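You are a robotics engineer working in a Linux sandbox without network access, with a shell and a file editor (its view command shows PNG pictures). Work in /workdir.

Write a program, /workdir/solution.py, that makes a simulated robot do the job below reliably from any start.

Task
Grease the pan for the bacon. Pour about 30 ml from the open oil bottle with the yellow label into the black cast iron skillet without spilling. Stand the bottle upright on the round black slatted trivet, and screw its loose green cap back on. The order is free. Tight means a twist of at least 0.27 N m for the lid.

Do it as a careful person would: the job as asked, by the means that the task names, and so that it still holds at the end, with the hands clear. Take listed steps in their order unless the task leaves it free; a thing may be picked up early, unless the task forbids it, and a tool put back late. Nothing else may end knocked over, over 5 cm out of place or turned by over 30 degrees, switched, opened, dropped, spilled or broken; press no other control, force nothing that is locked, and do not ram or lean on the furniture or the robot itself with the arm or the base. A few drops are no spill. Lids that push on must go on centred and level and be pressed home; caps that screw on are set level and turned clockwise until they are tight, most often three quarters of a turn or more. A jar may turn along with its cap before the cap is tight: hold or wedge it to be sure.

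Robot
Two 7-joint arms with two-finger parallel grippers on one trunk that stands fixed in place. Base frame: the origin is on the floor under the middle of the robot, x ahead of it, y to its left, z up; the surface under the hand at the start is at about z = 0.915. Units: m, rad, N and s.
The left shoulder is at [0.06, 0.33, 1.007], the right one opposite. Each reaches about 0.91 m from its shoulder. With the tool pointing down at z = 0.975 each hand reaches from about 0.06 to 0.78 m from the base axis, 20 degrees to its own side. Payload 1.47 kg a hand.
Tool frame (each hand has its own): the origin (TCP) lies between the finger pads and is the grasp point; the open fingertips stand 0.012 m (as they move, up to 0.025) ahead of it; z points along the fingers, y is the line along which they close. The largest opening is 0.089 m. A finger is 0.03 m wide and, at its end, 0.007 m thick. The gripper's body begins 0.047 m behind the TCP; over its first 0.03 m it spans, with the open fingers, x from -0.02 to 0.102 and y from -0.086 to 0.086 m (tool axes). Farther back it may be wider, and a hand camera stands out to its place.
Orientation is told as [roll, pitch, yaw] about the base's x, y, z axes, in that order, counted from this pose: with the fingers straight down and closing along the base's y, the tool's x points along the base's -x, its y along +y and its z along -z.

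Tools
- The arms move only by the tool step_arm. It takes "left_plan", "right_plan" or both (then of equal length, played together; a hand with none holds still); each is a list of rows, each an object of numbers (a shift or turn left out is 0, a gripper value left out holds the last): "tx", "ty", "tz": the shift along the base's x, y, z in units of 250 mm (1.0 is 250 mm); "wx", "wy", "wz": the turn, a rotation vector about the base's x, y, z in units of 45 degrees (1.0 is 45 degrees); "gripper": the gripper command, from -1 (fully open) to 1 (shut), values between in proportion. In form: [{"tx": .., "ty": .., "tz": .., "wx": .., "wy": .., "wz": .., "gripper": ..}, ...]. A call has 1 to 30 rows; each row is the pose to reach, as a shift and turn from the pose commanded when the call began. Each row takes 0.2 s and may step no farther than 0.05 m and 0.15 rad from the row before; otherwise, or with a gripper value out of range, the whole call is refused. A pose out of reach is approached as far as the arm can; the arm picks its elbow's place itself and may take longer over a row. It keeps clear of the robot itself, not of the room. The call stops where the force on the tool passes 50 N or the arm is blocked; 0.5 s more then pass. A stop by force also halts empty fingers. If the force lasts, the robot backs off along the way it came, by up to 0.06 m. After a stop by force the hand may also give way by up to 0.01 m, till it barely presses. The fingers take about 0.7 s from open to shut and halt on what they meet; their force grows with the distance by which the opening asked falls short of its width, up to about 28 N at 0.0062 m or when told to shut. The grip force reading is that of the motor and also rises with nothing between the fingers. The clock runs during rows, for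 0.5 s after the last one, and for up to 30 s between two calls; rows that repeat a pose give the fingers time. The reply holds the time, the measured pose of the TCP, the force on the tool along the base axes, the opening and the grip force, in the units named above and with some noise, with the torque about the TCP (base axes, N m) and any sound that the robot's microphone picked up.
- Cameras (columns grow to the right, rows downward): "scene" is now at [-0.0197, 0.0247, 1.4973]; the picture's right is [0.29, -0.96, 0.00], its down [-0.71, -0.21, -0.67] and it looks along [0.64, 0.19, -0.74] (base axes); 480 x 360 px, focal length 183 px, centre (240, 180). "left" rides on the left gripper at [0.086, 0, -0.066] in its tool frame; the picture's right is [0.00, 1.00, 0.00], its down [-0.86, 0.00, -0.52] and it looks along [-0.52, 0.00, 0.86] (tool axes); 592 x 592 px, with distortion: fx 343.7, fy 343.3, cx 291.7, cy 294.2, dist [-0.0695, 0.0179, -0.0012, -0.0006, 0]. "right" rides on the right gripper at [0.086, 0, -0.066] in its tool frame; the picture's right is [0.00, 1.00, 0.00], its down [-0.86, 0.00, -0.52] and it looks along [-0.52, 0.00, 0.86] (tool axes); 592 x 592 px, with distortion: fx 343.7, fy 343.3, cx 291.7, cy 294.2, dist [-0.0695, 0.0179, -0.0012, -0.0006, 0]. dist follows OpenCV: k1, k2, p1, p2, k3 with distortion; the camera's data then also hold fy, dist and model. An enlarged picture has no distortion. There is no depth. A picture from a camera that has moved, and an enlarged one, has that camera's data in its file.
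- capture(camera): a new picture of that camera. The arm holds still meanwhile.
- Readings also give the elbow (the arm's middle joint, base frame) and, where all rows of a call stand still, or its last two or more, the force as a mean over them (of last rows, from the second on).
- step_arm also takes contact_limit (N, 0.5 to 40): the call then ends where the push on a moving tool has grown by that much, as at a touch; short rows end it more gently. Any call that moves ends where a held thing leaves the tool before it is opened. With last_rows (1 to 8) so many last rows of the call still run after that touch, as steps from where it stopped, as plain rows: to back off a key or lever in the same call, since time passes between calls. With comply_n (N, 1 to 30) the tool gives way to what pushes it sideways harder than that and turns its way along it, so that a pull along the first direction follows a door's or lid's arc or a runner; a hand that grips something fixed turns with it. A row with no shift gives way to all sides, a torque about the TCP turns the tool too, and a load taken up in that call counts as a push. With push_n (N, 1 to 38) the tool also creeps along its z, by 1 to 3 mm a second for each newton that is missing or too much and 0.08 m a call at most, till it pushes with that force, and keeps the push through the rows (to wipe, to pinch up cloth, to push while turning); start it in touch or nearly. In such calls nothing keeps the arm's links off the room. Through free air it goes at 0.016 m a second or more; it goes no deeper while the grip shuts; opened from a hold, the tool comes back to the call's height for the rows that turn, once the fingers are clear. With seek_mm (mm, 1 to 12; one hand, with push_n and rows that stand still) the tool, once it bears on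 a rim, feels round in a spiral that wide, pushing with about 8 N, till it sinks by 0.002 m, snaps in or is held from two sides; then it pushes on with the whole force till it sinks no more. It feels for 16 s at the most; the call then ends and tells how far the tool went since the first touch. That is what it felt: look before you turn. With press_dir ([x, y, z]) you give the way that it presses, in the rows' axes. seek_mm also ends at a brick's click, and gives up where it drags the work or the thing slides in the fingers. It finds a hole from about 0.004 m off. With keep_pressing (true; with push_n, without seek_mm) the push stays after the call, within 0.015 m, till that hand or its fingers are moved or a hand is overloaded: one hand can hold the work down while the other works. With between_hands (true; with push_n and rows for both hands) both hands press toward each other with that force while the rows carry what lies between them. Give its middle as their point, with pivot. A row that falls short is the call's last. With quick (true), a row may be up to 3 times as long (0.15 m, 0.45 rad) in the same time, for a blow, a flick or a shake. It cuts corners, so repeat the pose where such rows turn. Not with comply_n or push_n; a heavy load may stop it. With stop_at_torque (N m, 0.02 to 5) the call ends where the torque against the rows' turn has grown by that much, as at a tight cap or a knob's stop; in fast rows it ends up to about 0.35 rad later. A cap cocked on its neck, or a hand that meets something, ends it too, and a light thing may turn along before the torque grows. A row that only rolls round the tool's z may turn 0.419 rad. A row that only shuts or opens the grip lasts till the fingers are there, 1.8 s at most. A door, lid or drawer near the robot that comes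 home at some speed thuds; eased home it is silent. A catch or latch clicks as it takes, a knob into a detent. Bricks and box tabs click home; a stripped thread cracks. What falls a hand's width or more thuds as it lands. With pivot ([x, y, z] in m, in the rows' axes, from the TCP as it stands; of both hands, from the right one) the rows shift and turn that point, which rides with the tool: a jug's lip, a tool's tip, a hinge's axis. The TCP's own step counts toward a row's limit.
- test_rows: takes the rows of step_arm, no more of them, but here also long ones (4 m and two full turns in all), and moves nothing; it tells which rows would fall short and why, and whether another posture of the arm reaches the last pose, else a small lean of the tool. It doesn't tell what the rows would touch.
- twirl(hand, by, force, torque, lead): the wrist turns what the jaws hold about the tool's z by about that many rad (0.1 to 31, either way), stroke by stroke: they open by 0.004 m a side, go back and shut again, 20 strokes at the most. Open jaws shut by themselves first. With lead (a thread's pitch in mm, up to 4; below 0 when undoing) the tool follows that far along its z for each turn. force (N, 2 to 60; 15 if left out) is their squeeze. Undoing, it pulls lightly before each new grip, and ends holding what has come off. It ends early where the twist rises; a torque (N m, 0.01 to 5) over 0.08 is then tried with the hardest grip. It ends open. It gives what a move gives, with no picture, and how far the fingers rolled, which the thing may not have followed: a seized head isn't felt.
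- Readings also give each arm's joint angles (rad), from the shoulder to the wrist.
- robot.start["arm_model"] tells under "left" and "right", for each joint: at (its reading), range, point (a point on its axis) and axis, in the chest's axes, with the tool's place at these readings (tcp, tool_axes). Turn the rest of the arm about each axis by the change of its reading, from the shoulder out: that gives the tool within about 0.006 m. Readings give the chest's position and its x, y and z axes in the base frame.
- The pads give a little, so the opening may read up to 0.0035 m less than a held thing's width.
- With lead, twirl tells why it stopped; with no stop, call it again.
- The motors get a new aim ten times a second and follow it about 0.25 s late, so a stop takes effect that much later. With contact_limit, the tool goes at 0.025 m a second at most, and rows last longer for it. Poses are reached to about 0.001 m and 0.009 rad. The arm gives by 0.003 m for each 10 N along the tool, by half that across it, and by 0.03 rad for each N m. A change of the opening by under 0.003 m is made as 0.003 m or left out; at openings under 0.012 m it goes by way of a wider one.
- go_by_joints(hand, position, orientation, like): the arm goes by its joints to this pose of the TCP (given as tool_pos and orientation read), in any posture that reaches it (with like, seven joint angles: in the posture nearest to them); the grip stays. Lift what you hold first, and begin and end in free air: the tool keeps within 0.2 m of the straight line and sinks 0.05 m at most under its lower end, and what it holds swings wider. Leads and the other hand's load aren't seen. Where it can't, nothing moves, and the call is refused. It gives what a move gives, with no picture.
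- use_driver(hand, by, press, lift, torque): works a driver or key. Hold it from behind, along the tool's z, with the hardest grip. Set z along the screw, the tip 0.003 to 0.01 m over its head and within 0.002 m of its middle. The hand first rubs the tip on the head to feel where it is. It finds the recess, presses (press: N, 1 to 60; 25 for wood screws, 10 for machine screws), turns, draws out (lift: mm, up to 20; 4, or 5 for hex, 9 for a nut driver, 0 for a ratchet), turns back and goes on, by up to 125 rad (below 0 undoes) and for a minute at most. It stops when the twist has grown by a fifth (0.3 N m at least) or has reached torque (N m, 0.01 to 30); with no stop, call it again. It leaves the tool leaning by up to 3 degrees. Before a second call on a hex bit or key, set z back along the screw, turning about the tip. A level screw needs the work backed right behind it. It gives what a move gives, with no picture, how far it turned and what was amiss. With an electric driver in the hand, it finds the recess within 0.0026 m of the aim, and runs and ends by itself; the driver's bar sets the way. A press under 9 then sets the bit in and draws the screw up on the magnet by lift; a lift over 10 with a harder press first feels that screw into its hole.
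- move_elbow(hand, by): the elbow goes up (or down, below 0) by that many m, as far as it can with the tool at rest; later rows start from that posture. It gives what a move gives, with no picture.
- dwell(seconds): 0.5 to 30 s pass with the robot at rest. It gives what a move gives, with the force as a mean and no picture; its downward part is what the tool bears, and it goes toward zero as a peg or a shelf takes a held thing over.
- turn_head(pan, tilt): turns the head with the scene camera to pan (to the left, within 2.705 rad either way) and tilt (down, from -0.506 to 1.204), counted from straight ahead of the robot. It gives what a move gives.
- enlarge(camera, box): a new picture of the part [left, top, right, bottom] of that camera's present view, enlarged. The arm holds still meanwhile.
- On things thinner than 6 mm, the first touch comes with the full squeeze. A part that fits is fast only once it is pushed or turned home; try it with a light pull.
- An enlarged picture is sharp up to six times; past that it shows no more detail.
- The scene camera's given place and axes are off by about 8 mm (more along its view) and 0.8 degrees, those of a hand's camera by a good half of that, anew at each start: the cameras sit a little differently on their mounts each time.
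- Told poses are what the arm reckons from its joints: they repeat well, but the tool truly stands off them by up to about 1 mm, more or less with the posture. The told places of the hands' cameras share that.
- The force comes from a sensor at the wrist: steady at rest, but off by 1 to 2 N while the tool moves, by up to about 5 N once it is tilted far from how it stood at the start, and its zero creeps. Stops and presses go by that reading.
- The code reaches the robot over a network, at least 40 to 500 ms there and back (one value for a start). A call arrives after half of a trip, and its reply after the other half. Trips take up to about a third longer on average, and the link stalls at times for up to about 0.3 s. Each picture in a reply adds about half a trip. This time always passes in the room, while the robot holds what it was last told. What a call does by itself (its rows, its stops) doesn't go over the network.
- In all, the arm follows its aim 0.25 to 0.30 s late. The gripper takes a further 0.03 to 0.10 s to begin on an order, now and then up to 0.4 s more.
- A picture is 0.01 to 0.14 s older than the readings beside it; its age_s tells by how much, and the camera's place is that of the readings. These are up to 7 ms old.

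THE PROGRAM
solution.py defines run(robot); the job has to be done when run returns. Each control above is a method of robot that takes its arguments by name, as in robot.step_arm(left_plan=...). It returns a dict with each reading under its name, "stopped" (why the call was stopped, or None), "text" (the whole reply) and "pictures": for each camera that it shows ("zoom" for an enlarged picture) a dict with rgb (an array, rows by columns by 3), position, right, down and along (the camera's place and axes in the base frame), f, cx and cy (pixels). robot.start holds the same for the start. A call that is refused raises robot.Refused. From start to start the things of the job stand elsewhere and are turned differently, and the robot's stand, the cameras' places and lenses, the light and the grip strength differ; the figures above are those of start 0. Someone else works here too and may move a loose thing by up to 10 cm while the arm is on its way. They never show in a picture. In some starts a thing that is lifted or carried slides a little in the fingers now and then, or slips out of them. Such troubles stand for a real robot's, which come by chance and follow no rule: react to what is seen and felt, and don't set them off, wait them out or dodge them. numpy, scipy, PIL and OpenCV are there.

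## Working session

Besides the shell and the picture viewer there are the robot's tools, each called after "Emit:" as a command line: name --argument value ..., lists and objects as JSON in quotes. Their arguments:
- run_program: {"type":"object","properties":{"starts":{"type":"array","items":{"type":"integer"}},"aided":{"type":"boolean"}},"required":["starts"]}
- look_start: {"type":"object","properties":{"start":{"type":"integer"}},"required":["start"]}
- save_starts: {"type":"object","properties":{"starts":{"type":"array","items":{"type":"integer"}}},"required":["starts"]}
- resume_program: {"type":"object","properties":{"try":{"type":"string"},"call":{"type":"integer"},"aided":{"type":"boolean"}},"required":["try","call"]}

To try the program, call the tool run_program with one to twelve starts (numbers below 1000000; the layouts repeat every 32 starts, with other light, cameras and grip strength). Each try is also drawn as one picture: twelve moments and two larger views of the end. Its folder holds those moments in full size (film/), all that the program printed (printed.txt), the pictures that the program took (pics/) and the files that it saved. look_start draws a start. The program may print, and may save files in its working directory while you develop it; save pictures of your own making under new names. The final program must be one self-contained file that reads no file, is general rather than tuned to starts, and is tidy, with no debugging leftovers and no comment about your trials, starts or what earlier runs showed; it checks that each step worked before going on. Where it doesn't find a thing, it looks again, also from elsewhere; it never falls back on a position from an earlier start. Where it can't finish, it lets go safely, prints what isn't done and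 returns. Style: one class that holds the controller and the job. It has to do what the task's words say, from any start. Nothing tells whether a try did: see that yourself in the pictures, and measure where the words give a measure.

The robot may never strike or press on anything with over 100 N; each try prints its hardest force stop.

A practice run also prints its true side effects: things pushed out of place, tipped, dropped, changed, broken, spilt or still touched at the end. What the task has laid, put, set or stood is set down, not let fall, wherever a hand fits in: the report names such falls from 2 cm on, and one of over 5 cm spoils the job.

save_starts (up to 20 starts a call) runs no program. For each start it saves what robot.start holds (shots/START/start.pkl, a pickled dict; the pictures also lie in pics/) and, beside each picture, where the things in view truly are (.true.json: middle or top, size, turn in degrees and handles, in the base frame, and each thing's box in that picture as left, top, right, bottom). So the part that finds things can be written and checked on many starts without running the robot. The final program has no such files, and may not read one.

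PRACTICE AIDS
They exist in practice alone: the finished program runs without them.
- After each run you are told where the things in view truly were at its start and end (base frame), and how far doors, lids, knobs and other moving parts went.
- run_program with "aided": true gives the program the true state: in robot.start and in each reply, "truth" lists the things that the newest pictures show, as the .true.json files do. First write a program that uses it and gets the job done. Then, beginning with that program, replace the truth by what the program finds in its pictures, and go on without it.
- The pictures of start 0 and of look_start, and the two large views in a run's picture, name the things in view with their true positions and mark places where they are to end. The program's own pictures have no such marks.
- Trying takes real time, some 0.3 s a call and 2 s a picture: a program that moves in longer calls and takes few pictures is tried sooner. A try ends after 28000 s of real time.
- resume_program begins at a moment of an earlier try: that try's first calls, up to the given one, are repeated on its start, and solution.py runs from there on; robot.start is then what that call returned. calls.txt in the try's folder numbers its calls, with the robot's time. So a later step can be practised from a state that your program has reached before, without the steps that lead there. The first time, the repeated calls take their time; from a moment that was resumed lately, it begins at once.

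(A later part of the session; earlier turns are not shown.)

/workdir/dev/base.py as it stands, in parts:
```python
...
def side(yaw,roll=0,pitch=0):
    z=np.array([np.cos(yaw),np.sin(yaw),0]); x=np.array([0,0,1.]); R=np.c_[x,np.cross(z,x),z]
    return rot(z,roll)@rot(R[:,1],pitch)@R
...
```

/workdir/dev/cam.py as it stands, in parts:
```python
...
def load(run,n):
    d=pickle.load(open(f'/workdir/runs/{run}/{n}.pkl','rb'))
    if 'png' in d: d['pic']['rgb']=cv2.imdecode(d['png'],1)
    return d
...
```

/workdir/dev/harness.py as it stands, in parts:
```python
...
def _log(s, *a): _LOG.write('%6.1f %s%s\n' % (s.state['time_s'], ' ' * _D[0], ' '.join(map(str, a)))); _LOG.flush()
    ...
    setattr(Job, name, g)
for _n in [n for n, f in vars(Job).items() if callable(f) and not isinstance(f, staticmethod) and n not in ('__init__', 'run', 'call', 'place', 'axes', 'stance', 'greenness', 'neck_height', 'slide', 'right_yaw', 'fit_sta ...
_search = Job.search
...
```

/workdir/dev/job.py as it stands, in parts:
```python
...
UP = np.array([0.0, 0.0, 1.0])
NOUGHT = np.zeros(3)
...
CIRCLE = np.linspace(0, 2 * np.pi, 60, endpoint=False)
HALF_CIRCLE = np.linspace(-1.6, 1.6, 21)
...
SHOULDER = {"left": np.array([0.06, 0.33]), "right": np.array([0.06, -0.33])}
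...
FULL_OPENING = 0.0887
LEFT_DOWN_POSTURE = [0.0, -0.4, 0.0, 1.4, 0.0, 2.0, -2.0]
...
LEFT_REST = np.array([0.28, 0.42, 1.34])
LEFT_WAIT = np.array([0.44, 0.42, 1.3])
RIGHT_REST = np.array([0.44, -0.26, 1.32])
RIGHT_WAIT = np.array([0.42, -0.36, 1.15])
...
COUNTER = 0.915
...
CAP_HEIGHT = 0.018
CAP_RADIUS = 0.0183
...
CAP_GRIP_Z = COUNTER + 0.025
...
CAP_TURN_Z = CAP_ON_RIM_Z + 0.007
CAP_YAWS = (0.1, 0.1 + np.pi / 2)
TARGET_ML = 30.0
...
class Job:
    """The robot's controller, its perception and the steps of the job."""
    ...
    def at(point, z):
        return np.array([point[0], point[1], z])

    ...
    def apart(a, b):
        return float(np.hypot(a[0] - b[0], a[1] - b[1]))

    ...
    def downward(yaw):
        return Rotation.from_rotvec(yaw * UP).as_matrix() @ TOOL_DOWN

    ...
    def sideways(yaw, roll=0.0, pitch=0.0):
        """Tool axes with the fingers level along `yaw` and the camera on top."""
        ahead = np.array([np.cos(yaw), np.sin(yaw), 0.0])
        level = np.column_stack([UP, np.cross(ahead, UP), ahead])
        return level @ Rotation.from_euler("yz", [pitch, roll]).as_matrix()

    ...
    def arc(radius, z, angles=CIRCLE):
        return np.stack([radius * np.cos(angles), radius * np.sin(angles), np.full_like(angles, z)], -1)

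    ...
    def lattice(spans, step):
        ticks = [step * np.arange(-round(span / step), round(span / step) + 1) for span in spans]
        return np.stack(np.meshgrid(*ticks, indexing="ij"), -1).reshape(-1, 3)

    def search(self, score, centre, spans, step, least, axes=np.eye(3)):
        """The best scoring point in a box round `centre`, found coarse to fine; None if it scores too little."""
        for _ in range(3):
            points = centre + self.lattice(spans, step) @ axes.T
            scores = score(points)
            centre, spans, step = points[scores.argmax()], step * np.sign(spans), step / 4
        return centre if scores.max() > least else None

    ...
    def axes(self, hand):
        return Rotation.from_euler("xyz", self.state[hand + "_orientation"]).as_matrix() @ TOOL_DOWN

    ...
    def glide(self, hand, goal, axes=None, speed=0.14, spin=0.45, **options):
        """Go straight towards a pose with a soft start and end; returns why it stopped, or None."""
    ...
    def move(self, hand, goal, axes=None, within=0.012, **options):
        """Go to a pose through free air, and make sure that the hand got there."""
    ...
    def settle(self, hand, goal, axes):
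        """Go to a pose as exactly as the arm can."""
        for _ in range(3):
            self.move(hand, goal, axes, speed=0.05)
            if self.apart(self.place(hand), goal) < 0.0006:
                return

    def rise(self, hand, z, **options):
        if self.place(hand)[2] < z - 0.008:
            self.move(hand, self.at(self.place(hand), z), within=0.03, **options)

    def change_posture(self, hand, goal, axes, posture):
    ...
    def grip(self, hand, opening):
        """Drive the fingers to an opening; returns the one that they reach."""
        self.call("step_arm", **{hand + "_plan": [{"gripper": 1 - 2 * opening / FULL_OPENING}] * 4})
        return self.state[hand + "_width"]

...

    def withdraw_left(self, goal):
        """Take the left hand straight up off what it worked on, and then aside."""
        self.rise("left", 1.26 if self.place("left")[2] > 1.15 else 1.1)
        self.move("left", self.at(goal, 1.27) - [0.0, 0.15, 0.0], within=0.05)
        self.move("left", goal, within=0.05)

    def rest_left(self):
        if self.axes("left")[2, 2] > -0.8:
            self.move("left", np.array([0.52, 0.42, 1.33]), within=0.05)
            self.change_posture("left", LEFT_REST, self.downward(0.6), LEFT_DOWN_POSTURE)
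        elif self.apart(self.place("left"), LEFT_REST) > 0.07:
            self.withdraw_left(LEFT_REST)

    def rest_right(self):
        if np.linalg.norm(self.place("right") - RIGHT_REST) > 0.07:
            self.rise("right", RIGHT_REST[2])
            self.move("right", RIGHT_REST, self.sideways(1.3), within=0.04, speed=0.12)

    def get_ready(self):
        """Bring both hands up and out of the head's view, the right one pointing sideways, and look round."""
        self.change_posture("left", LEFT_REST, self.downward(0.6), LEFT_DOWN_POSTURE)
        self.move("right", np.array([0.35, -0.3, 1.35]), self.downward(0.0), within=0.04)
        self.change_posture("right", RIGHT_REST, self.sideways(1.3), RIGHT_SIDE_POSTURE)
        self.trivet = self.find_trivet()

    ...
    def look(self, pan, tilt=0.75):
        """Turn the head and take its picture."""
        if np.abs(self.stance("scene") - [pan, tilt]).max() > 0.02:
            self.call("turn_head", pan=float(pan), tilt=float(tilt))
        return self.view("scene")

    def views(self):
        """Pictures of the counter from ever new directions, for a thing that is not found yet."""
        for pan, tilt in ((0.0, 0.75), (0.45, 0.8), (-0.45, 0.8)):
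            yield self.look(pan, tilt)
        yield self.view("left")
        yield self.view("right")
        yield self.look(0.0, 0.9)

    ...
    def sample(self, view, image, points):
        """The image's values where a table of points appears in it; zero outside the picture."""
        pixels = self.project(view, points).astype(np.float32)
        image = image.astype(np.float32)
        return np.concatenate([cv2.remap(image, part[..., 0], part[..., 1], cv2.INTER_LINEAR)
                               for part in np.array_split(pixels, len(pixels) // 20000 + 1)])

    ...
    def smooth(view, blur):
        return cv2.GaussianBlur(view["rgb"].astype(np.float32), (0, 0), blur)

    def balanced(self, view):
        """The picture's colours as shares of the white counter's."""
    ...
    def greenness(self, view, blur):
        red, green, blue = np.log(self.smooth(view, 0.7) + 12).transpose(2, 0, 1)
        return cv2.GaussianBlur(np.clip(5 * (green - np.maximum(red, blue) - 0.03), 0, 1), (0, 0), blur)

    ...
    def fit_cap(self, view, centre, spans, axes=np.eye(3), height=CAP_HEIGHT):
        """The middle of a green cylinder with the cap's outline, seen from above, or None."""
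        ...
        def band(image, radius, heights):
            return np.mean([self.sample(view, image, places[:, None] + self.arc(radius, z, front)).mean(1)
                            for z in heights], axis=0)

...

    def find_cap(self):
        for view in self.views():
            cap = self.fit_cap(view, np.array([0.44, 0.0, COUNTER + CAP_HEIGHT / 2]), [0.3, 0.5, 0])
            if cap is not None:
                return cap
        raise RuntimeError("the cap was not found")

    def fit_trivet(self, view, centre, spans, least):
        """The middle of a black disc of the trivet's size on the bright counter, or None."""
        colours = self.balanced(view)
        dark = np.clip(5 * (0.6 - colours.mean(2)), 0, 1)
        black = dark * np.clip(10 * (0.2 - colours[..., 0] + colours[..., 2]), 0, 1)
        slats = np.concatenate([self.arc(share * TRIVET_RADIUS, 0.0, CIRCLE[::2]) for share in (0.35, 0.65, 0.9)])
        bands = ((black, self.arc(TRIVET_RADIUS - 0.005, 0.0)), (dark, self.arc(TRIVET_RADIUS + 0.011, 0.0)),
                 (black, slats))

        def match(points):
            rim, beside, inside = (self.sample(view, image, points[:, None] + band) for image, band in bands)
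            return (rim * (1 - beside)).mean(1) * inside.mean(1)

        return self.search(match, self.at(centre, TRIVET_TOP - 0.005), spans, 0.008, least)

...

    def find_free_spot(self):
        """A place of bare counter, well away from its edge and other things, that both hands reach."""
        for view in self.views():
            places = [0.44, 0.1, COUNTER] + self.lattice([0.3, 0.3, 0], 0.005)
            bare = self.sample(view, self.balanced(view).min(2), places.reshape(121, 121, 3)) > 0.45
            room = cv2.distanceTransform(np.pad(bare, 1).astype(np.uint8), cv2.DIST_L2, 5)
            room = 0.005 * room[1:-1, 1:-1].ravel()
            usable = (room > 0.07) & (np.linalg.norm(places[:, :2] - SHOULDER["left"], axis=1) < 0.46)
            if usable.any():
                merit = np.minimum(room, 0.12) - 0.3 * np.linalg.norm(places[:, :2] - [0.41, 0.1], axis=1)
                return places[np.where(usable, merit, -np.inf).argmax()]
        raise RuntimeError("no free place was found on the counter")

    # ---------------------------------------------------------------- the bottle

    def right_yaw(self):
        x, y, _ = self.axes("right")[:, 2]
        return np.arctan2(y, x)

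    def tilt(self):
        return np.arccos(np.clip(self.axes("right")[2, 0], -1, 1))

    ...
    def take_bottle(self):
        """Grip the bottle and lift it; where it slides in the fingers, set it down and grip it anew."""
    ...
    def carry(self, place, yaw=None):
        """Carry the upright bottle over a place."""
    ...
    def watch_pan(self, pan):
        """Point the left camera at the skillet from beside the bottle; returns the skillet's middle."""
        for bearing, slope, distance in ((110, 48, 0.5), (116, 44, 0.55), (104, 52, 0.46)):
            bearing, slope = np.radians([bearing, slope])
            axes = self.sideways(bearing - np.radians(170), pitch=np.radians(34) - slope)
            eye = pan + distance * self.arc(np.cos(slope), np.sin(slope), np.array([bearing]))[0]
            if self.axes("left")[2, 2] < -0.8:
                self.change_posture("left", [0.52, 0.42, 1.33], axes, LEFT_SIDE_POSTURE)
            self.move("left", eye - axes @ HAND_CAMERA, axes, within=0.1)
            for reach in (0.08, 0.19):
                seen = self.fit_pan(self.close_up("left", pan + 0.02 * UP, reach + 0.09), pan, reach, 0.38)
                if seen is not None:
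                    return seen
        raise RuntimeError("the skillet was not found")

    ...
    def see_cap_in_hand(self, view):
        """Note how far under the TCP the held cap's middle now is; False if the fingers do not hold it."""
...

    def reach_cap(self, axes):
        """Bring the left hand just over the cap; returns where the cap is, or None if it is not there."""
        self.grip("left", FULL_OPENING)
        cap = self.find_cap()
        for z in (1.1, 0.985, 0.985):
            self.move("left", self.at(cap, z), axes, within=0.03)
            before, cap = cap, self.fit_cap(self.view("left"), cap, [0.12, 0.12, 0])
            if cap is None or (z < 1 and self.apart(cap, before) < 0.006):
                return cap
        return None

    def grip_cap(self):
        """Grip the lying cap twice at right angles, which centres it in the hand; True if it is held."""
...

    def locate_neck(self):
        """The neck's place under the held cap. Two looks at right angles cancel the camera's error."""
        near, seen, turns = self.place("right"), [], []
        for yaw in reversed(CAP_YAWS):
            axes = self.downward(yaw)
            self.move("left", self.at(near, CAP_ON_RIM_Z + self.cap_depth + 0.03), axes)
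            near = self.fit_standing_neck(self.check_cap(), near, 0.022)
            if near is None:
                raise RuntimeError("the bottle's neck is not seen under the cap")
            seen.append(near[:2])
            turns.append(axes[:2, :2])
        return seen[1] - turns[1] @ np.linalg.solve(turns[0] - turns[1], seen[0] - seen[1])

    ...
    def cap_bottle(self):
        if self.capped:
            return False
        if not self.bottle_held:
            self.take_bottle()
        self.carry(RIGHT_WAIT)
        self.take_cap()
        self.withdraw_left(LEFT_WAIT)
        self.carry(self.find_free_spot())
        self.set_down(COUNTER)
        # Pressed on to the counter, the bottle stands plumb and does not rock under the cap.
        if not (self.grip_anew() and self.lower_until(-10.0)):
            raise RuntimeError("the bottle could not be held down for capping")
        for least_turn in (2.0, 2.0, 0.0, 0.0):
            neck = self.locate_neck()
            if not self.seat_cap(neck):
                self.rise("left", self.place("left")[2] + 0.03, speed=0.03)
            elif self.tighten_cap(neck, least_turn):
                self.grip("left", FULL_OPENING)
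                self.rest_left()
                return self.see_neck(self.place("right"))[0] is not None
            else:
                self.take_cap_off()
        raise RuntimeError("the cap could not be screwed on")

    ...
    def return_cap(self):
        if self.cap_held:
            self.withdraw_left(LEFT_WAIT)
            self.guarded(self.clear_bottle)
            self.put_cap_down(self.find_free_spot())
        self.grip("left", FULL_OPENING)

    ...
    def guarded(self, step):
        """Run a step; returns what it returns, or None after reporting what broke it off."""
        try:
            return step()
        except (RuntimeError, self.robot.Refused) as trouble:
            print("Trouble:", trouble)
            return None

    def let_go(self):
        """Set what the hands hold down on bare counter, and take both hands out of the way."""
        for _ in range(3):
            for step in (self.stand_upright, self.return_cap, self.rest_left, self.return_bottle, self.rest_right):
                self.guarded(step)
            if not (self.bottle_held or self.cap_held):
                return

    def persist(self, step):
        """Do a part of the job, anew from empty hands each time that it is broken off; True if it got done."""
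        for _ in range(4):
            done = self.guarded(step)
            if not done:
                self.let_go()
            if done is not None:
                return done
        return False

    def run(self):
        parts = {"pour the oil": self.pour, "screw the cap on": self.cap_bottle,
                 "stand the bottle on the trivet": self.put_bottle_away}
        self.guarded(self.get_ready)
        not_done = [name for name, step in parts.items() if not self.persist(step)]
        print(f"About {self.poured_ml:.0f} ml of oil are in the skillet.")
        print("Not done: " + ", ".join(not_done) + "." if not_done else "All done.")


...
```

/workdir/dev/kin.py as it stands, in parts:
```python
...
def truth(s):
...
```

```bash
cd /workdir; cp dev/job.py dev/job_v3.py; python - <<'EOF'
s=open('dev/job.py').read()
def rep(a,b,cnt=1):
    global s
    assert s.count(a)>=1,a
    s=s.replace(a,b)
def span(a,b,new):
    global s
    i=s.index(a); j=s.index(b,i); s=s[:i]+new+s[j:]
span('    def find_cap(self):','    def fit_trivet(','''    def fit_loose_cap(self, view, centre, spans):
        """The cap on the counter: lying flat, or else a lone green patch of its size, as when it is on its side."""
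        flat = self.fit_cap(view, self.at(centre, COUNTER + CAP_HEIGHT / 2), spans)
        if flat is not None:
            return flat
        centre = self.at(centre, COUNTER + CAP_RADIUS)
        image = self.greenness(view, 0.007 * view["f"] / np.linalg.norm(centre - view["eye"]))

        def match(points):
            green = self.sample(view, image, points[:, None] + np.r_[[NOUGHT], self.arc(0.04, 0.0, CIRCLE[::4])])
            return green[:, 0] - green[:, 1:].max(1)

        return self.search(match, centre, spans, 0.004, 0.55)

    def find_cap(self):
        for view in self.views():
            cap = self.fit_loose_cap(view, [0.44, 0.1], [0.3, 0.6, 0])
            if cap is not None:
                return cap
        raise RuntimeError("the cap was not found")

''')
span('    def find_free_spot(self):','    # ---------------------------------------------------------------- the bottle','''    def find_free_spot(self, views, wanted=CAPPING_SPOT, length=0.0, cap=None):
        """A place near `wanted` with bare counter round it and for `length` to its left; `cap` counts as bare."""
        places = [0.44, 0.1, COUNTER] + self.lattice([0.3, 0.3, 0], 0.005).reshape(121, 121, 3)
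        stretch = np.linalg.norm(places[..., :2] - SHOULDER["left"], axis=2) - self.apart(wanted, SHOULDER["left"])
        for view in views:
            bare = self.sample(view, self.balanced(view).min(2), places) > 0.45
            if cap is not None:
                bare |= np.linalg.norm(places - cap, axis=2) < 0.05
            room = 0.005 * cv2.distanceTransform(np.pad(bare, 1).astype(np.uint8), cv2.DIST_L2, 5)[1:-1, 1:-1]
            room = np.min([np.roll(room, -cells, axis=1) for cells in range(1 + round(length / 0.005))], axis=0)
            usable = (room > 0.07) & (stretch < 0.042)
            if usable.any():
                merit = np.minimum(room, 0.12) - 0.3 * np.linalg.norm(places[..., :2] - wanted, axis=2)
                return places[usable][merit[usable].argmax()]
        raise RuntimeError("no free place was found on the counter")

''')
span('    def reach_cap(self, axes):','    def locate_neck(self):','''    def grip_cap(self, cap, axes, z):
        """Come down on the cap, looking again on the way, and shut the fingers; True if they hold it."""
        self.grip("left", FULL_OPENING)
        for height in (1.11, 0.985, 0.985):
            self.move("left", self.at(cap, height), axes, within=0.03)
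            before, cap = cap, self.fit_loose_cap(self.view("left"), cap, [0.12, 0.12, 0])
            if cap is None or self.apart(cap, before) > 0.04:
                return False
            if height < 1 and self.apart(cap, before) < 0.008:
                self.grip("left", 0.062)
                if not self.glide("left", self.at(cap, z), axes, speed=0.03, contact_limit=6):
                    self.cap_held = self.grip("left", 0.0) > 0.012
                break
        return self.cap_held

    def centre_cap(self):
        """Grip the lying cap again at right angles, which centres it; returns whether it is upright, None if lost."""
        width, middle = self.state["left_width"], self.at(self.place("left"), CAP_GRIP_Z)
        self.grip("left", 0.056)
        self.settle("left", middle, self.downward(CAP_YAWS[1]))
        if 0.012 < min(width, self.grip("left", 0.0)) < 0.03:
            return False
        view = self.view("left")
        if not self.see_cap_in_hand(view):
            return None
        # Upside down it shows its hollow, which is much darker than its outer wall.
        top = self.place("left") + (CAP_HEIGHT / 2 - self.cap_depth - 0.001) * UP
        far = CAP_YAWS[1] + 0.6 * HALF_CIRCLE
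        bands = (np.r_[self.arc(0.006, 0.0, far), self.arc(0.009, 0.0, far)],
                 np.r_[self.arc(-CAP_RADIUS, -0.006, far), self.arc(-CAP_RADIUS, -0.01, far)])
        face, wall = (np.median(self.sample(view, self.smooth(view, 1.0)[..., 0], top + band[None])) for band in bands)
        return bool(self.cap_depth > 0.01 and wall + 4 < 2.1 * (face + 4))

    def lower_cap(self, spot, axes=None):
        """Carry the held cap to a spot and down on to the counter there."""
        far = self.apart(self.place("left"), spot) > 0.06
        self.rise("left", 1.13 if far else 0.96, speed=0.08)
        for z in (1.13, 0.96) if far else (0.96,):
            self.move("left", self.at(spot, z), axes, within=0.03)
        self.glide("left", self.at(spot, CAP_GRIP_Z - 0.003), speed=0.02, contact_limit=3)

    def put_cap_down(self, spot):
        """Set the cap down on the counter, if the hand holds it, and open the fingers."""
        if self.cap_held and self.state["left_width"] > 0.012:
            self.lower_cap(spot)
        self.grip("left", FULL_OPENING)
        self.cap_held = False

    def tip_cap(self, spot):
        """Give the held cap a quarter turn towards upright by laying the hand over, and leave it at `spot`."""
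        yaw = CAP_YAWS[1] - np.pi
        before, after = (self.sideways(yaw, pitch=np.radians(slant - 90)) for slant in (-25, 65))
        self.lower_cap(spot, self.downward(CAP_YAWS[0] if self.state["left_width"] < 0.03 else CAP_YAWS[1]))
        place = self.at(self.place("left"), COUNTER + 0.029) + 0.007 * self.sideways(yaw)[:, 2]
        self.grip("left", 0.056)
        self.settle("left", place, before)
        self.grip("left", 0.0)
        self.move("left", place + 0.02 * UP, speed=0.04)
        self.move("left", place + 0.02 * UP, after, spin=0.3)
        self.glide("left", self.at(place, COUNTER + 0.02), speed=0.006, contact_limit=2.5)
        self.grip("left", self.state["left_width"] + 0.006)
        self.cap_held = False

    def take_cap(self):
        """Lift the cap upright, centred and well up between the fingers, however it lies."""
        for attempt in range(12):
            self.rest_left()
            cap, counter = self.find_cap(), [self.look(0.0)]
            dx, dy = cap[:2] - SHOULDER["left"]
            if np.hypot(dx, dy) > 0.635:
                # With the fingers slanting outwards the hand reaches farther, and can fetch the cap nearer.
                if self.grip_cap(cap, self.sideways(np.arctan2(dy, dx), pitch=np.radians(-50)), COUNTER + 0.03):
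                    self.put_cap_down(self.find_free_spot(counter, TIPPING_SPOT, 0.15, cap))
            elif self.grip_cap(cap, self.downward(CAP_YAWS[0]), CAP_GRIP_Z):
                upright = self.centre_cap()
                if upright:
                    self.glide("left", self.at(self.place("left"), 0.98), speed=0.05)
                    if self.see_cap_in_hand(self.view("left")) and self.cap_depth < 0.019 + 0.001 * attempt:
                        return
                elif upright is not None:
                    self.tip_cap(self.find_free_spot(counter, TIPPING_SPOT, 0.27, cap))
            self.put_cap_down(self.place("left"))
        raise RuntimeError("the cap could not be picked up")

''')
rep('''        self.carry(RIGHT_WAIT)
        self.take_cap()
        self.withdraw_left(LEFT_WAIT)
        self.carry(self.find_free_spot())
''','''        self.carry(RIGHT_WAIT)
        spot = self.find_free_spot(self.views(), cap=self.find_cap())
        self.take_cap()
        self.rise("left", 1.13)
        self.move("left", self.at(spot, 1.25) + [-0.02, 0.17, 0.0], within=0.02)
        self.carry(spot)
''')
rep('self.put_cap_down(self.find_free_spot())','self.put_cap_down(self.find_free_spot(self.views()))')
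rep('self.carry(self.find_free_spot())','self.carry(self.find_free_spot(self.views()))')
rep('''        if self.cap_held:
            self.withdraw_left(LEFT_WAIT)
''','''        if self.cap_held:
            self.rest_left()
''')
span('    def withdraw_left(self, goal):','    def rest_right(self):','''    def rest_left(self):
        """Take the left hand straight up off what it worked on, and then aside."""
        if self.axes("left")[2, 2] > -0.8:
            self.rise("left", 1.24)
            self.move("left", LEFT_ASIDE, within=0.05)
            self.change_posture("left", LEFT_REST, self.downward(0.6), LEFT_DOWN_POSTURE)
        elif self.apart(self.place("left"), LEFT_REST) > 0.07:
            self.rise("left", 1.26 if self.place("left")[2] > 1.15 else 1.13)
            self.move("left", self.at(LEFT_REST, 1.27) - [0.0, 0.15, 0.0], self.downward(0.6), within=0.05)
            self.move("left", LEFT_REST, within=0.05)

''')
rep('LEFT_WAIT = np.array([0.44, 0.42, 1.3])','LEFT_ASIDE = np.array([0.52, 0.42, 1.33])')
rep('self.change_posture("left", [0.52, 0.42, 1.33], axes','self.change_posture("left", LEFT_ASIDE, axes')
rep('CAP_YAWS = (0.1','CAPPING_SPOT = np.array([0.41, 0.1])\nTIPPING_SPOT = np.array([0.43, -0.05])\nCAP_YAWS = (0.1')
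span('    def persist(self, step):','    def run(self):','''    def persist(self, step):
        """Do a part of the job, anew each time that it is broken off; True if it got done."""
        for _ in range(6):
            done = self.guarded(step)
            if done:
                return True
            if done is not None:
                break
            if self.cap_held and self.state["left_width"] < 0.012:
                self.cap_held = False
                self.guarded(self.rest_left)
            else:
                self.let_go()
        self.let_go()
        return False

''')
open('dev/job.py','w').write(s)
EOF
awk 'length>120' dev/job.py; grep -n "withdraw_left\|LEFT_WAIT" dev/job.py; cd dev; cat > fs.py <<'EOF'
from cam import *
import glob,sys,warnings
from job import *
J=Job.__new__(Job)
for r in sorted(sum([glob.glob('/workdir/runs/%s_*'%a) for a in sys.argv[1:]],[])):
    run=r.split('/')[-1]
    import re
    n=re.search(r'fit_cap \(<view (\d+)>,\[0.44',open(r+'/trace.txt').read())
    d=load(run,'v%03d'%int(n[1])); v=d['pic']; cap=J.fit_loose_cap(v,[0.44,0.1],[0.3,0.6,0])
    mill=[t['centre'] for t in d['truth'] if t['name'].endswith('mill')]
    o=[]
    for a in ((CAPPING_SPOT,0),(TIPPING_SPOT,0.27)):
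        try: o.append(J.find_free_spot([v],a[0],a[1],cap)[:2])
        except RuntimeError: o.append(None)
    print(run,cap[:2],*o,mill)
EOF
python fs.py 024 025
```

```text
024_start1 [0.4113 0.0256] [0.41 0.1 ] [0.395 0.02 ] [[0.45, 0.45, 1.005]]
024_start28 [0.3056 0.0238] [0.41 0.1 ] [0.43 0.  ] [[0.35, 0.45, 1.005]]
024_start30 [ 0.5087 -0.0769] [0.48  0.145] [ 0.49 -0.04] [[0.55, 0.35, 1.005]]
024_start8 [0.3625 0.074 ] [0.41 0.1 ] [0.38  0.015] [[0.4, 0.5, 1.005]]
025_start10 [0.4651 0.0749] [0.44 0.1 ] [ 0.46 -0.05] [[0.5, 0.5, 1.005]]
025_start14 [ 0.3604 -0.0336] [0.41 0.1 ] [ 0.435 -0.045] [[0.4, 0.4, 1.005]]
025_start16 [0.307  0.0191] [0.41 0.1 ] [0.44 0.01] [[0.35, 0.45, 1.005]]
025_start19 [0.31   0.0199] [0.41 0.1 ] [ 0.43 -0.05] [[0.35, 0.45, 1.005]]
025_start2 [ 0.466  -0.1234] [0.44 0.1 ] [ 0.45  -0.085] [[0.5, 0.3, 1.005]]
025_start25 [ 0.3644 -0.0244] [0.41 0.1 ] [ 0.43 -0.05] [[0.4, 0.4, 1.005]]
025_start26 [0.313  0.0204] [0.41 0.1 ] [ 0.43 -0.05] [[0.35, 0.45, 1.005]]
025_start29 [ 0.3127 -0.025 ] [0.41 0.1 ] [ 0.43 -0.05] [[0.35, 0.4, 1.005]]
025_start3 [0.3611 0.0818] [0.41 0.1 ] [ 0.43 -0.05] [[0.4, 0.5, 1.005]]
025_start7 [ 0.3621 -0.0289] [0.41 0.1 ] [ 0.43 -0.05] [[0.4, 0.4, 1.005]]
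```

```bash
cd /workdir/dev; python - <<'EOF'
from kin import truth
import numpy as np,os
for s in range(32):
    if os.path.exists(f'/workdir/shots/{s}'):
        t=truth(s)
        if 'lid' in t: c=t['lid']['centre']; print(s,c[:2],t['lid'].get('tilt'),round(np.hypot(c[0]-.06,c[1]-.33),3),end=' | ')
EOF
cat > exp_drop.py <<'EOF'

_take = Job.take_cap; _K = [0]
def _tc(s):
    _take(s); _K[0] += 1
    if _K[0] <= 2:
        rng = np.random.default_rng(int(s.state['time_s'] * 10))
        p = s.place('left'); s.rise('left', 1.13)
        s.move('left', np.array([0.42, 0.12, rng.uniform(1.1, 1.25)]), s.sideways(-1.47, pitch=np.radians(-90 + rng.uniform(20, 34))))
        s.grip('left', 0.06); s.grip('left', 0.0); _log(s, 'FORCED DROP')
        raise RuntimeError('forced drop')
Job.take_cap = _tc
def _exp(s):
    s.get_ready(); s.take_bottle()
    print(s.persist(s.cap_bottle))
Job.run = _exp
EOF
sed -i "s/'rise', 'see_neck', 'settle')/'rise', 'see_neck', 'settle', 'fit_cap', 'check_cap')/" harness.py; cd ..; cat dev/job.py dev/harness.py dev/exp_drop.py > solution.py
```

```text
0 [0.31, 0.07] 0 0.361 | 1 [0.41, 0.02] 0 0.468 | 2 [0.46, -0.13] 0 0.61 | 3 [0.36, 0.07] 0 0.397 | 4 [0.31, 0.02] 0 0.398 | 5 [0.31, 0.07] 0 0.361 | 6 [0.36, 0.02] 0 0.431 | 7 [0.36, -0.03] 0 0.469 | 8 [0.36, 0.07] 0 0.397 | 9 [0.31, 0.02] 0 0.398 | 10 [0.46, 0.07] 0 0.477 | 11 [0.36, 0.07] 0 0.397 | 12 [0.31, 0.02] 0 0.398 | 13 [0.36, 0.07] 0 0.397 | 14 [0.36, -0.03] 0 0.469 | 15 [0.31, 0.07] 0 0.361 | 16 [0.31, 0.02] 0 0.398 | 17 [0.36, 0.07] 0 0.397 | 18 [0.36, -0.03] 0 0.469 | 19 [0.31, 0.02] 0 0.398 | 20 [0.36, 0.02] 0 0.431 | 21 [0.36, 0.02] 0 0.431 | 22 [0.36, 0.02] 0 0.431 | 23 [0.36, 0.02] 0 0.431 | 24 [0.36, -0.03] 0 0.469 | 25 [0.36, -0.03] 0 0.469 | 26 [0.31, 0.02] 0 0.398 | 27 [0.36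, 0.07] 0 0.397 | 28 [0.31, 0.02] 0 0.398 | 29 [0.31, -0.03] 0 0.438 | 30 [0.51, -0.08] 0 0.609 | 31 [0.36, 0.07] 0 0.397 | 
```

Emit:
run_program --starts '[14,30,3,1,16,2]' --aided true

```text
start 14: the program ran to its end; ended at 441 s after 208 calls; force stops 0; side effects: oil is still touched; picture: runs/028_start14/film.png
truly, at the start (base frame, m): sunflower oil bottle middle [0.487, 0.303, 1.051], turned 130.0 degrees; cast iron skillet middle [0.758, -0.141, 0.954], turned 9.0 degrees; trivet top [0.384, -0.24, 0.933], turned -96.0 degrees; lid middle [0.36, -0.03, 0.924], turned -90.0 degrees; pepper mill middle [0.4, 0.4, 1.005], turned -90.0 degrees; trivet middle [0.384, -0.24, 0.924], turned -96.0 degrees
truly, at the end (base frame, m): sunflower oil bottle middle [0.412, 0.113, 1.052], turned 125.0 degrees; cast iron skillet middle [0.758, -0.141, 0.954], turned 9.0 degrees; lid middle [0.412, 0.113, 1.183], turned -5.0 degrees; pepper mill middle [0.4, 0.4, 1.005], turned -90.0 degrees; trivet middle [0.384, -0.24, 0.924], turned -96.0 degrees
truly, parts that move: disposer button slides from 0 (shut) to 6 (open) mm: -0 at the start, -0 to -0 on the way, -0 at the end; soap pump slides from 0 (shut) to 14 (open) mm: -0 at the start, -0 to -0 on the way, -0 at the end
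Trouble: forced drop
Trouble: the left hand did not get to [0.42 0.12 1.19]: stopped in row 4 (left hand): the held thing left the tool; the commanded pose is now the measured one
True

start 30: the program ran to its end; ended at 600 s after 277 calls; force stops 0; side effects: oil is still touched; picture: runs/028_start30/film.png
truly, at the start (base frame, m): sunflower oil bottle middle [0.427, 0.16, 1.051], turned 177.0 degrees; cast iron skillet middle [0.955, -0.213, 0.954], turned -6.0 degrees; trivet top [0.54, -0.236, 0.933], turned -162.0 degrees; lid middle [0.51, -0.08, 0.924], turned -90.0 degrees
truly, at the end (base frame, m): sunflower oil bottle middle [0.481, 0.151, 1.052], turned 172.0 degrees; cast iron skillet middle [0.955, -0.213, 0.954], turned -6.0 degrees; lid middle [0.481, 0.151, 1.183], turned -55.0 degrees; pepper mill middle [0.55, 0.35, 1.005], turned -90.0 degrees; trivet middle [0.54, -0.236, 0.924], turned -162.0 degrees
truly, parts that move: disposer button slides from 0 (shut) to 6 (open) mm: -0 at the start, -0 to -0 on the way, -0 at the end; soap pump slides from 0 (shut) to 14 (open) mm: -0 at the start, -0 to -0 on the way, -0 at the end; soap spout collar turns from 0 (shut) to 60 (open) degrees: 0 at the start, 0 to 0 on the way, 0 at the end
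Trouble: the left hand did not get to [0.42 0.12 1.18]: stopped in row 9 (left hand): the held thing left the tool; the commanded pose is now the measured one
Trouble: forced drop
True

start 3: the program ran to its end; ended at 423 s after 195 calls; force stops 0; side effects: oil is still touched; oil/cap was dropped, not set down; picture: runs/028_start3/film.png
truly, at the start (base frame, m): sunflower oil bottle middle [0.503, -0.021, 1.051], turned 144.0 degrees; cast iron skillet middle [0.859, -0.027, 0.954], turned -10.0 degrees; trivet top [0.47, -0.261, 0.933], turned 134.0 degrees; lid middle [0.36, 0.07, 0.924], turned -90.0 degrees; trivet middle [0.47, -0.261, 0.924], turned 134.0 degrees
truly, at the end (base frame, m): sunflower oil bottle middle [0.411, 0.103, 1.052], turned 165.0 degrees; cast iron skillet middle [0.859, -0.027, 0.954], turned -10.0 degrees; lid middle [0.412, 0.103, 1.183], turned -92.0 degrees; pepper mill middle [0.4, 0.5, 1.005], turned -90.0 degrees; trivet middle [0.47, -0.261, 0.924], turned 134.0 degrees
truly, parts that move: soap pump slides from 0 (shut) to 14 (open) mm: -0 at the start, -0 to -0 on the way, -0 at the end; soap spout collar turns from 0 (shut) to 60 (open) degrees: 0 at the start, 0 to 0 on the way, 0 at the end; disposer button slides from 0 (shut) to 6 (open) mm: -0 at the start, -0 to -0 on the way, -0 at the end
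Trouble: forced drop
Trouble: forced drop
True

start 1: the program ran to its end; ended at 607 s after 436 calls; force stops 0; side effects: oil/cap is still touched; oil/cap was dropped, not set down; picture: runs/028_start1/film.png
truly, at the start (base frame, m): sunflower oil bottle middle [0.449, 0.186, 1.051], turned 30.0 degrees; cast iron skillet middle [0.796, -0.078, 0.954], turned -179.0 degrees; trivet top [0.439, -0.178, 0.933], turned 178.0 degrees; trivet middle [0.439, -0.178, 0.924], turned 178.0 degrees; lid middle [0.41, 0.02, 0.924], turned -90.0 degrees
truly, at the end (base frame, m): sunflower oil bottle middle [0.41, 0.101, 1.051], turned 34.0 degrees; cast iron skillet middle [0.796, -0.078, 0.954], turned -179.0 degrees; trivet top [0.439, -0.178, 0.933], turned 178.0 degrees; lid middle [0.523, 0.401, 1.321], turned 70.0 degrees; pepper mill middle [0.45, 0.45, 1.005], turned -90.0 degrees; trivet middle [0.439, -0.178, 0.924], turned 178.0 degrees; soap pump middle [0.634, -0.562, 1.053], slid to -0.0 (shut 0.0, open 0.014)
truly, parts that move: soap pump slides from 0 (shut) to 14 (open) mm: -0 at the start, -0 to -0 on the way, -0 at the end; disposer button slides from 0 (shut) to 6 (open) mm: -0 at the start, -0 to -0 on the way, -0 at the end; soap spout collar turns from 0 (shut) to 60 (open) degrees: 0 at the start, 0 to 0 on the way, 0 at the end
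Trouble: forced drop
Trouble: forced drop
Trouble: the left hand did not get to [0.4  0.01 0.96]: stopped in row 26 (left hand): the arm was blocked (forearm on something outside); the commanded pose is now the measured one
Trouble: the left arm found no way to [0.28 0.42 1.34]
Trouble: the left arm found no way to [0.28 0.42 1.34]
Trouble: the left arm found no way to [0.28 0.42 1.34]
Trouble: the left arm found no way to [0.28 0.42 1.34]
Trouble: the left arm found no way to [0.28 0.42 1.34]
Trouble: the left arm found no way to [0.28 0.42 1.34]
Trouble: the cap was not found
Trouble: the left arm found no way to [0.28 0.42 1.34]
Trouble: the left arm found no way to [0.28 0.42 1.34]
Trouble: the left arm found no way to [0.28 0.42 1.34]
Trouble: the left arm found no way to [0.28 0.42 1.34]
Trouble: the left arm found no way to [0.28 0.42 1.34]
Trouble: the left arm found no way to [0.28 0.42 1.34]
Trouble: the cap was not found
Trouble: the left arm found no way to [0.28 0.42 1.34]
Trouble: the left arm found no way to [0.28 0.42 1.34]
Trouble: the left arm found no way to [0.28 0.42 1.34]
Trouble: the left arm found no way to [0.28 0.42 1.34]
Trouble: the left arm found no way to [0.28 0.42 1.34]
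Trouble: the left arm found no way to [0.28 0.42 1.34]
Trouble: the cap was not found
Trouble: the left arm found no way to [0.28 0.42 1.34]
Trouble: the left arm found no way to [0.28 0.42 1.34]
Trouble: the left arm found no way to [0.28 0.42 1.34]
Trouble: the left arm found no way to [0.28 0.42 1.34]
Trouble: the left arm found no way to [0.28 0.42 1.34]
Trouble: the left arm found no way to [0.28 0.42 1.34]
Trouble: the left arm found no way to [0.28 0.42 1.34]
Trouble: the left arm found no way to [0.28 0.42 1.34]
Trouble: the left arm found no way to [0.28 0.42 1.34]
Trouble: the left arm found no way to [0.28 0.42 1.34]
Trouble: the left arm found no way to [0.28 0.42 1.34]
Trouble: the left arm found no way to [0.28 0.42 1.34]
False

start 16: the program ran to its end; ended at 610 s after 276 calls; force stops 0; side effects: oil is still touched; oil/cap was dropped, not set down; picture: runs/028_start16/film.png
truly, at the start (base frame, m): sunflower oil bottle middle [0.42, 0.202, 1.051], turned 29.0 degrees; cast iron skillet middle [0.665, -0.07, 0.954], turned -91.0 degrees; trivet top [0.349, -0.177, 0.933], turned -84.0 degrees; trivet middle [0.349, -0.177, 0.924], turned -84.0 degrees; lid middle [0.31, 0.02, 0.924], turned -90.0 degrees; pepper mill middle [0.35, 0.45, 1.005], turned -90.0 degrees
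truly, at the end (base frame, m): sunflower oil bottle middle [0.411, 0.104, 1.052], turned 25.0 degrees; cast iron skillet middle [0.665, -0.07, 0.954], turned -91.0 degrees; lid middle [0.411, 0.104, 1.183], turned -104.0 degrees; trivet middle [0.349, -0.177, 0.924], turned -84.0 degrees; pepper mill middle [0.35, 0.45, 1.005], turned -90.0 degrees
truly, parts that move: soap pump slides from 0 (shut) to 14 (open) mm: -0 at the start, -0 to -0 on the way, -0 at the end; disposer button slides from 0 (shut) to 6 (open) mm: -0 at the start, -0 to -0 on the way, -0 at the end
Trouble: forced drop
Trouble: forced drop
True

start 2: the program ran to its end; ended at 779 s after 409 calls; force stops 0; side effects: oil/cap on the floor; oil/cap was dropped, not set down; picture: runs/028_start2/film.png
truly, at the start (base frame, m): sunflower oil bottle middle [0.454, 0.197, 1.051], turned 109.0 degrees; cast iron skillet middle [0.965, -0.213, 0.954], turned -6.0 degrees; trivet top [0.567, -0.331, 0.933], turned 133.0 degrees; lid middle [0.46, -0.13, 0.924], turned -90.0 degrees; pepper mill middle [0.5, 0.3, 1.005], turned -90.0 degrees
truly, at the end (base frame, m): sunflower oil bottle middle [0.44, 0.111, 1.051], turned 72.0 degrees; cast iron skillet middle [0.965, -0.213, 0.954], turned -6.0 degrees; trivet top [0.567, -0.331, 0.933], turned 133.0 degrees; trivet middle [0.567, -0.331, 0.924], turned 133.0 degrees; pepper mill middle [0.5, 0.3, 1.005], turned -90.0 degrees
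truly, parts that move: disposer button slides from 0 (shut) to 6 (open) mm: -0 at the start, -0 to -0 on the way, -0 at the end; soap spout collar turns from 0 (shut) to 60 (open) degrees: 0 at the start, 0 to 0 on the way, 0 at the end; soap pump slides from 0 (shut) to 14 (open) mm: -0 at the start, -0 to -0 on the way, -0 at the end
Trouble: forced drop
Trouble: forced drop
Trouble: the left hand did not get to [0.42 0.28 1.25]: stopped in row 15 (left hand): the held thing left the tool; the commanded pose is now the measured one
Trouble: the cap was not found
Trouble: the cap was not found
Trouble: the cap was not found
False
```

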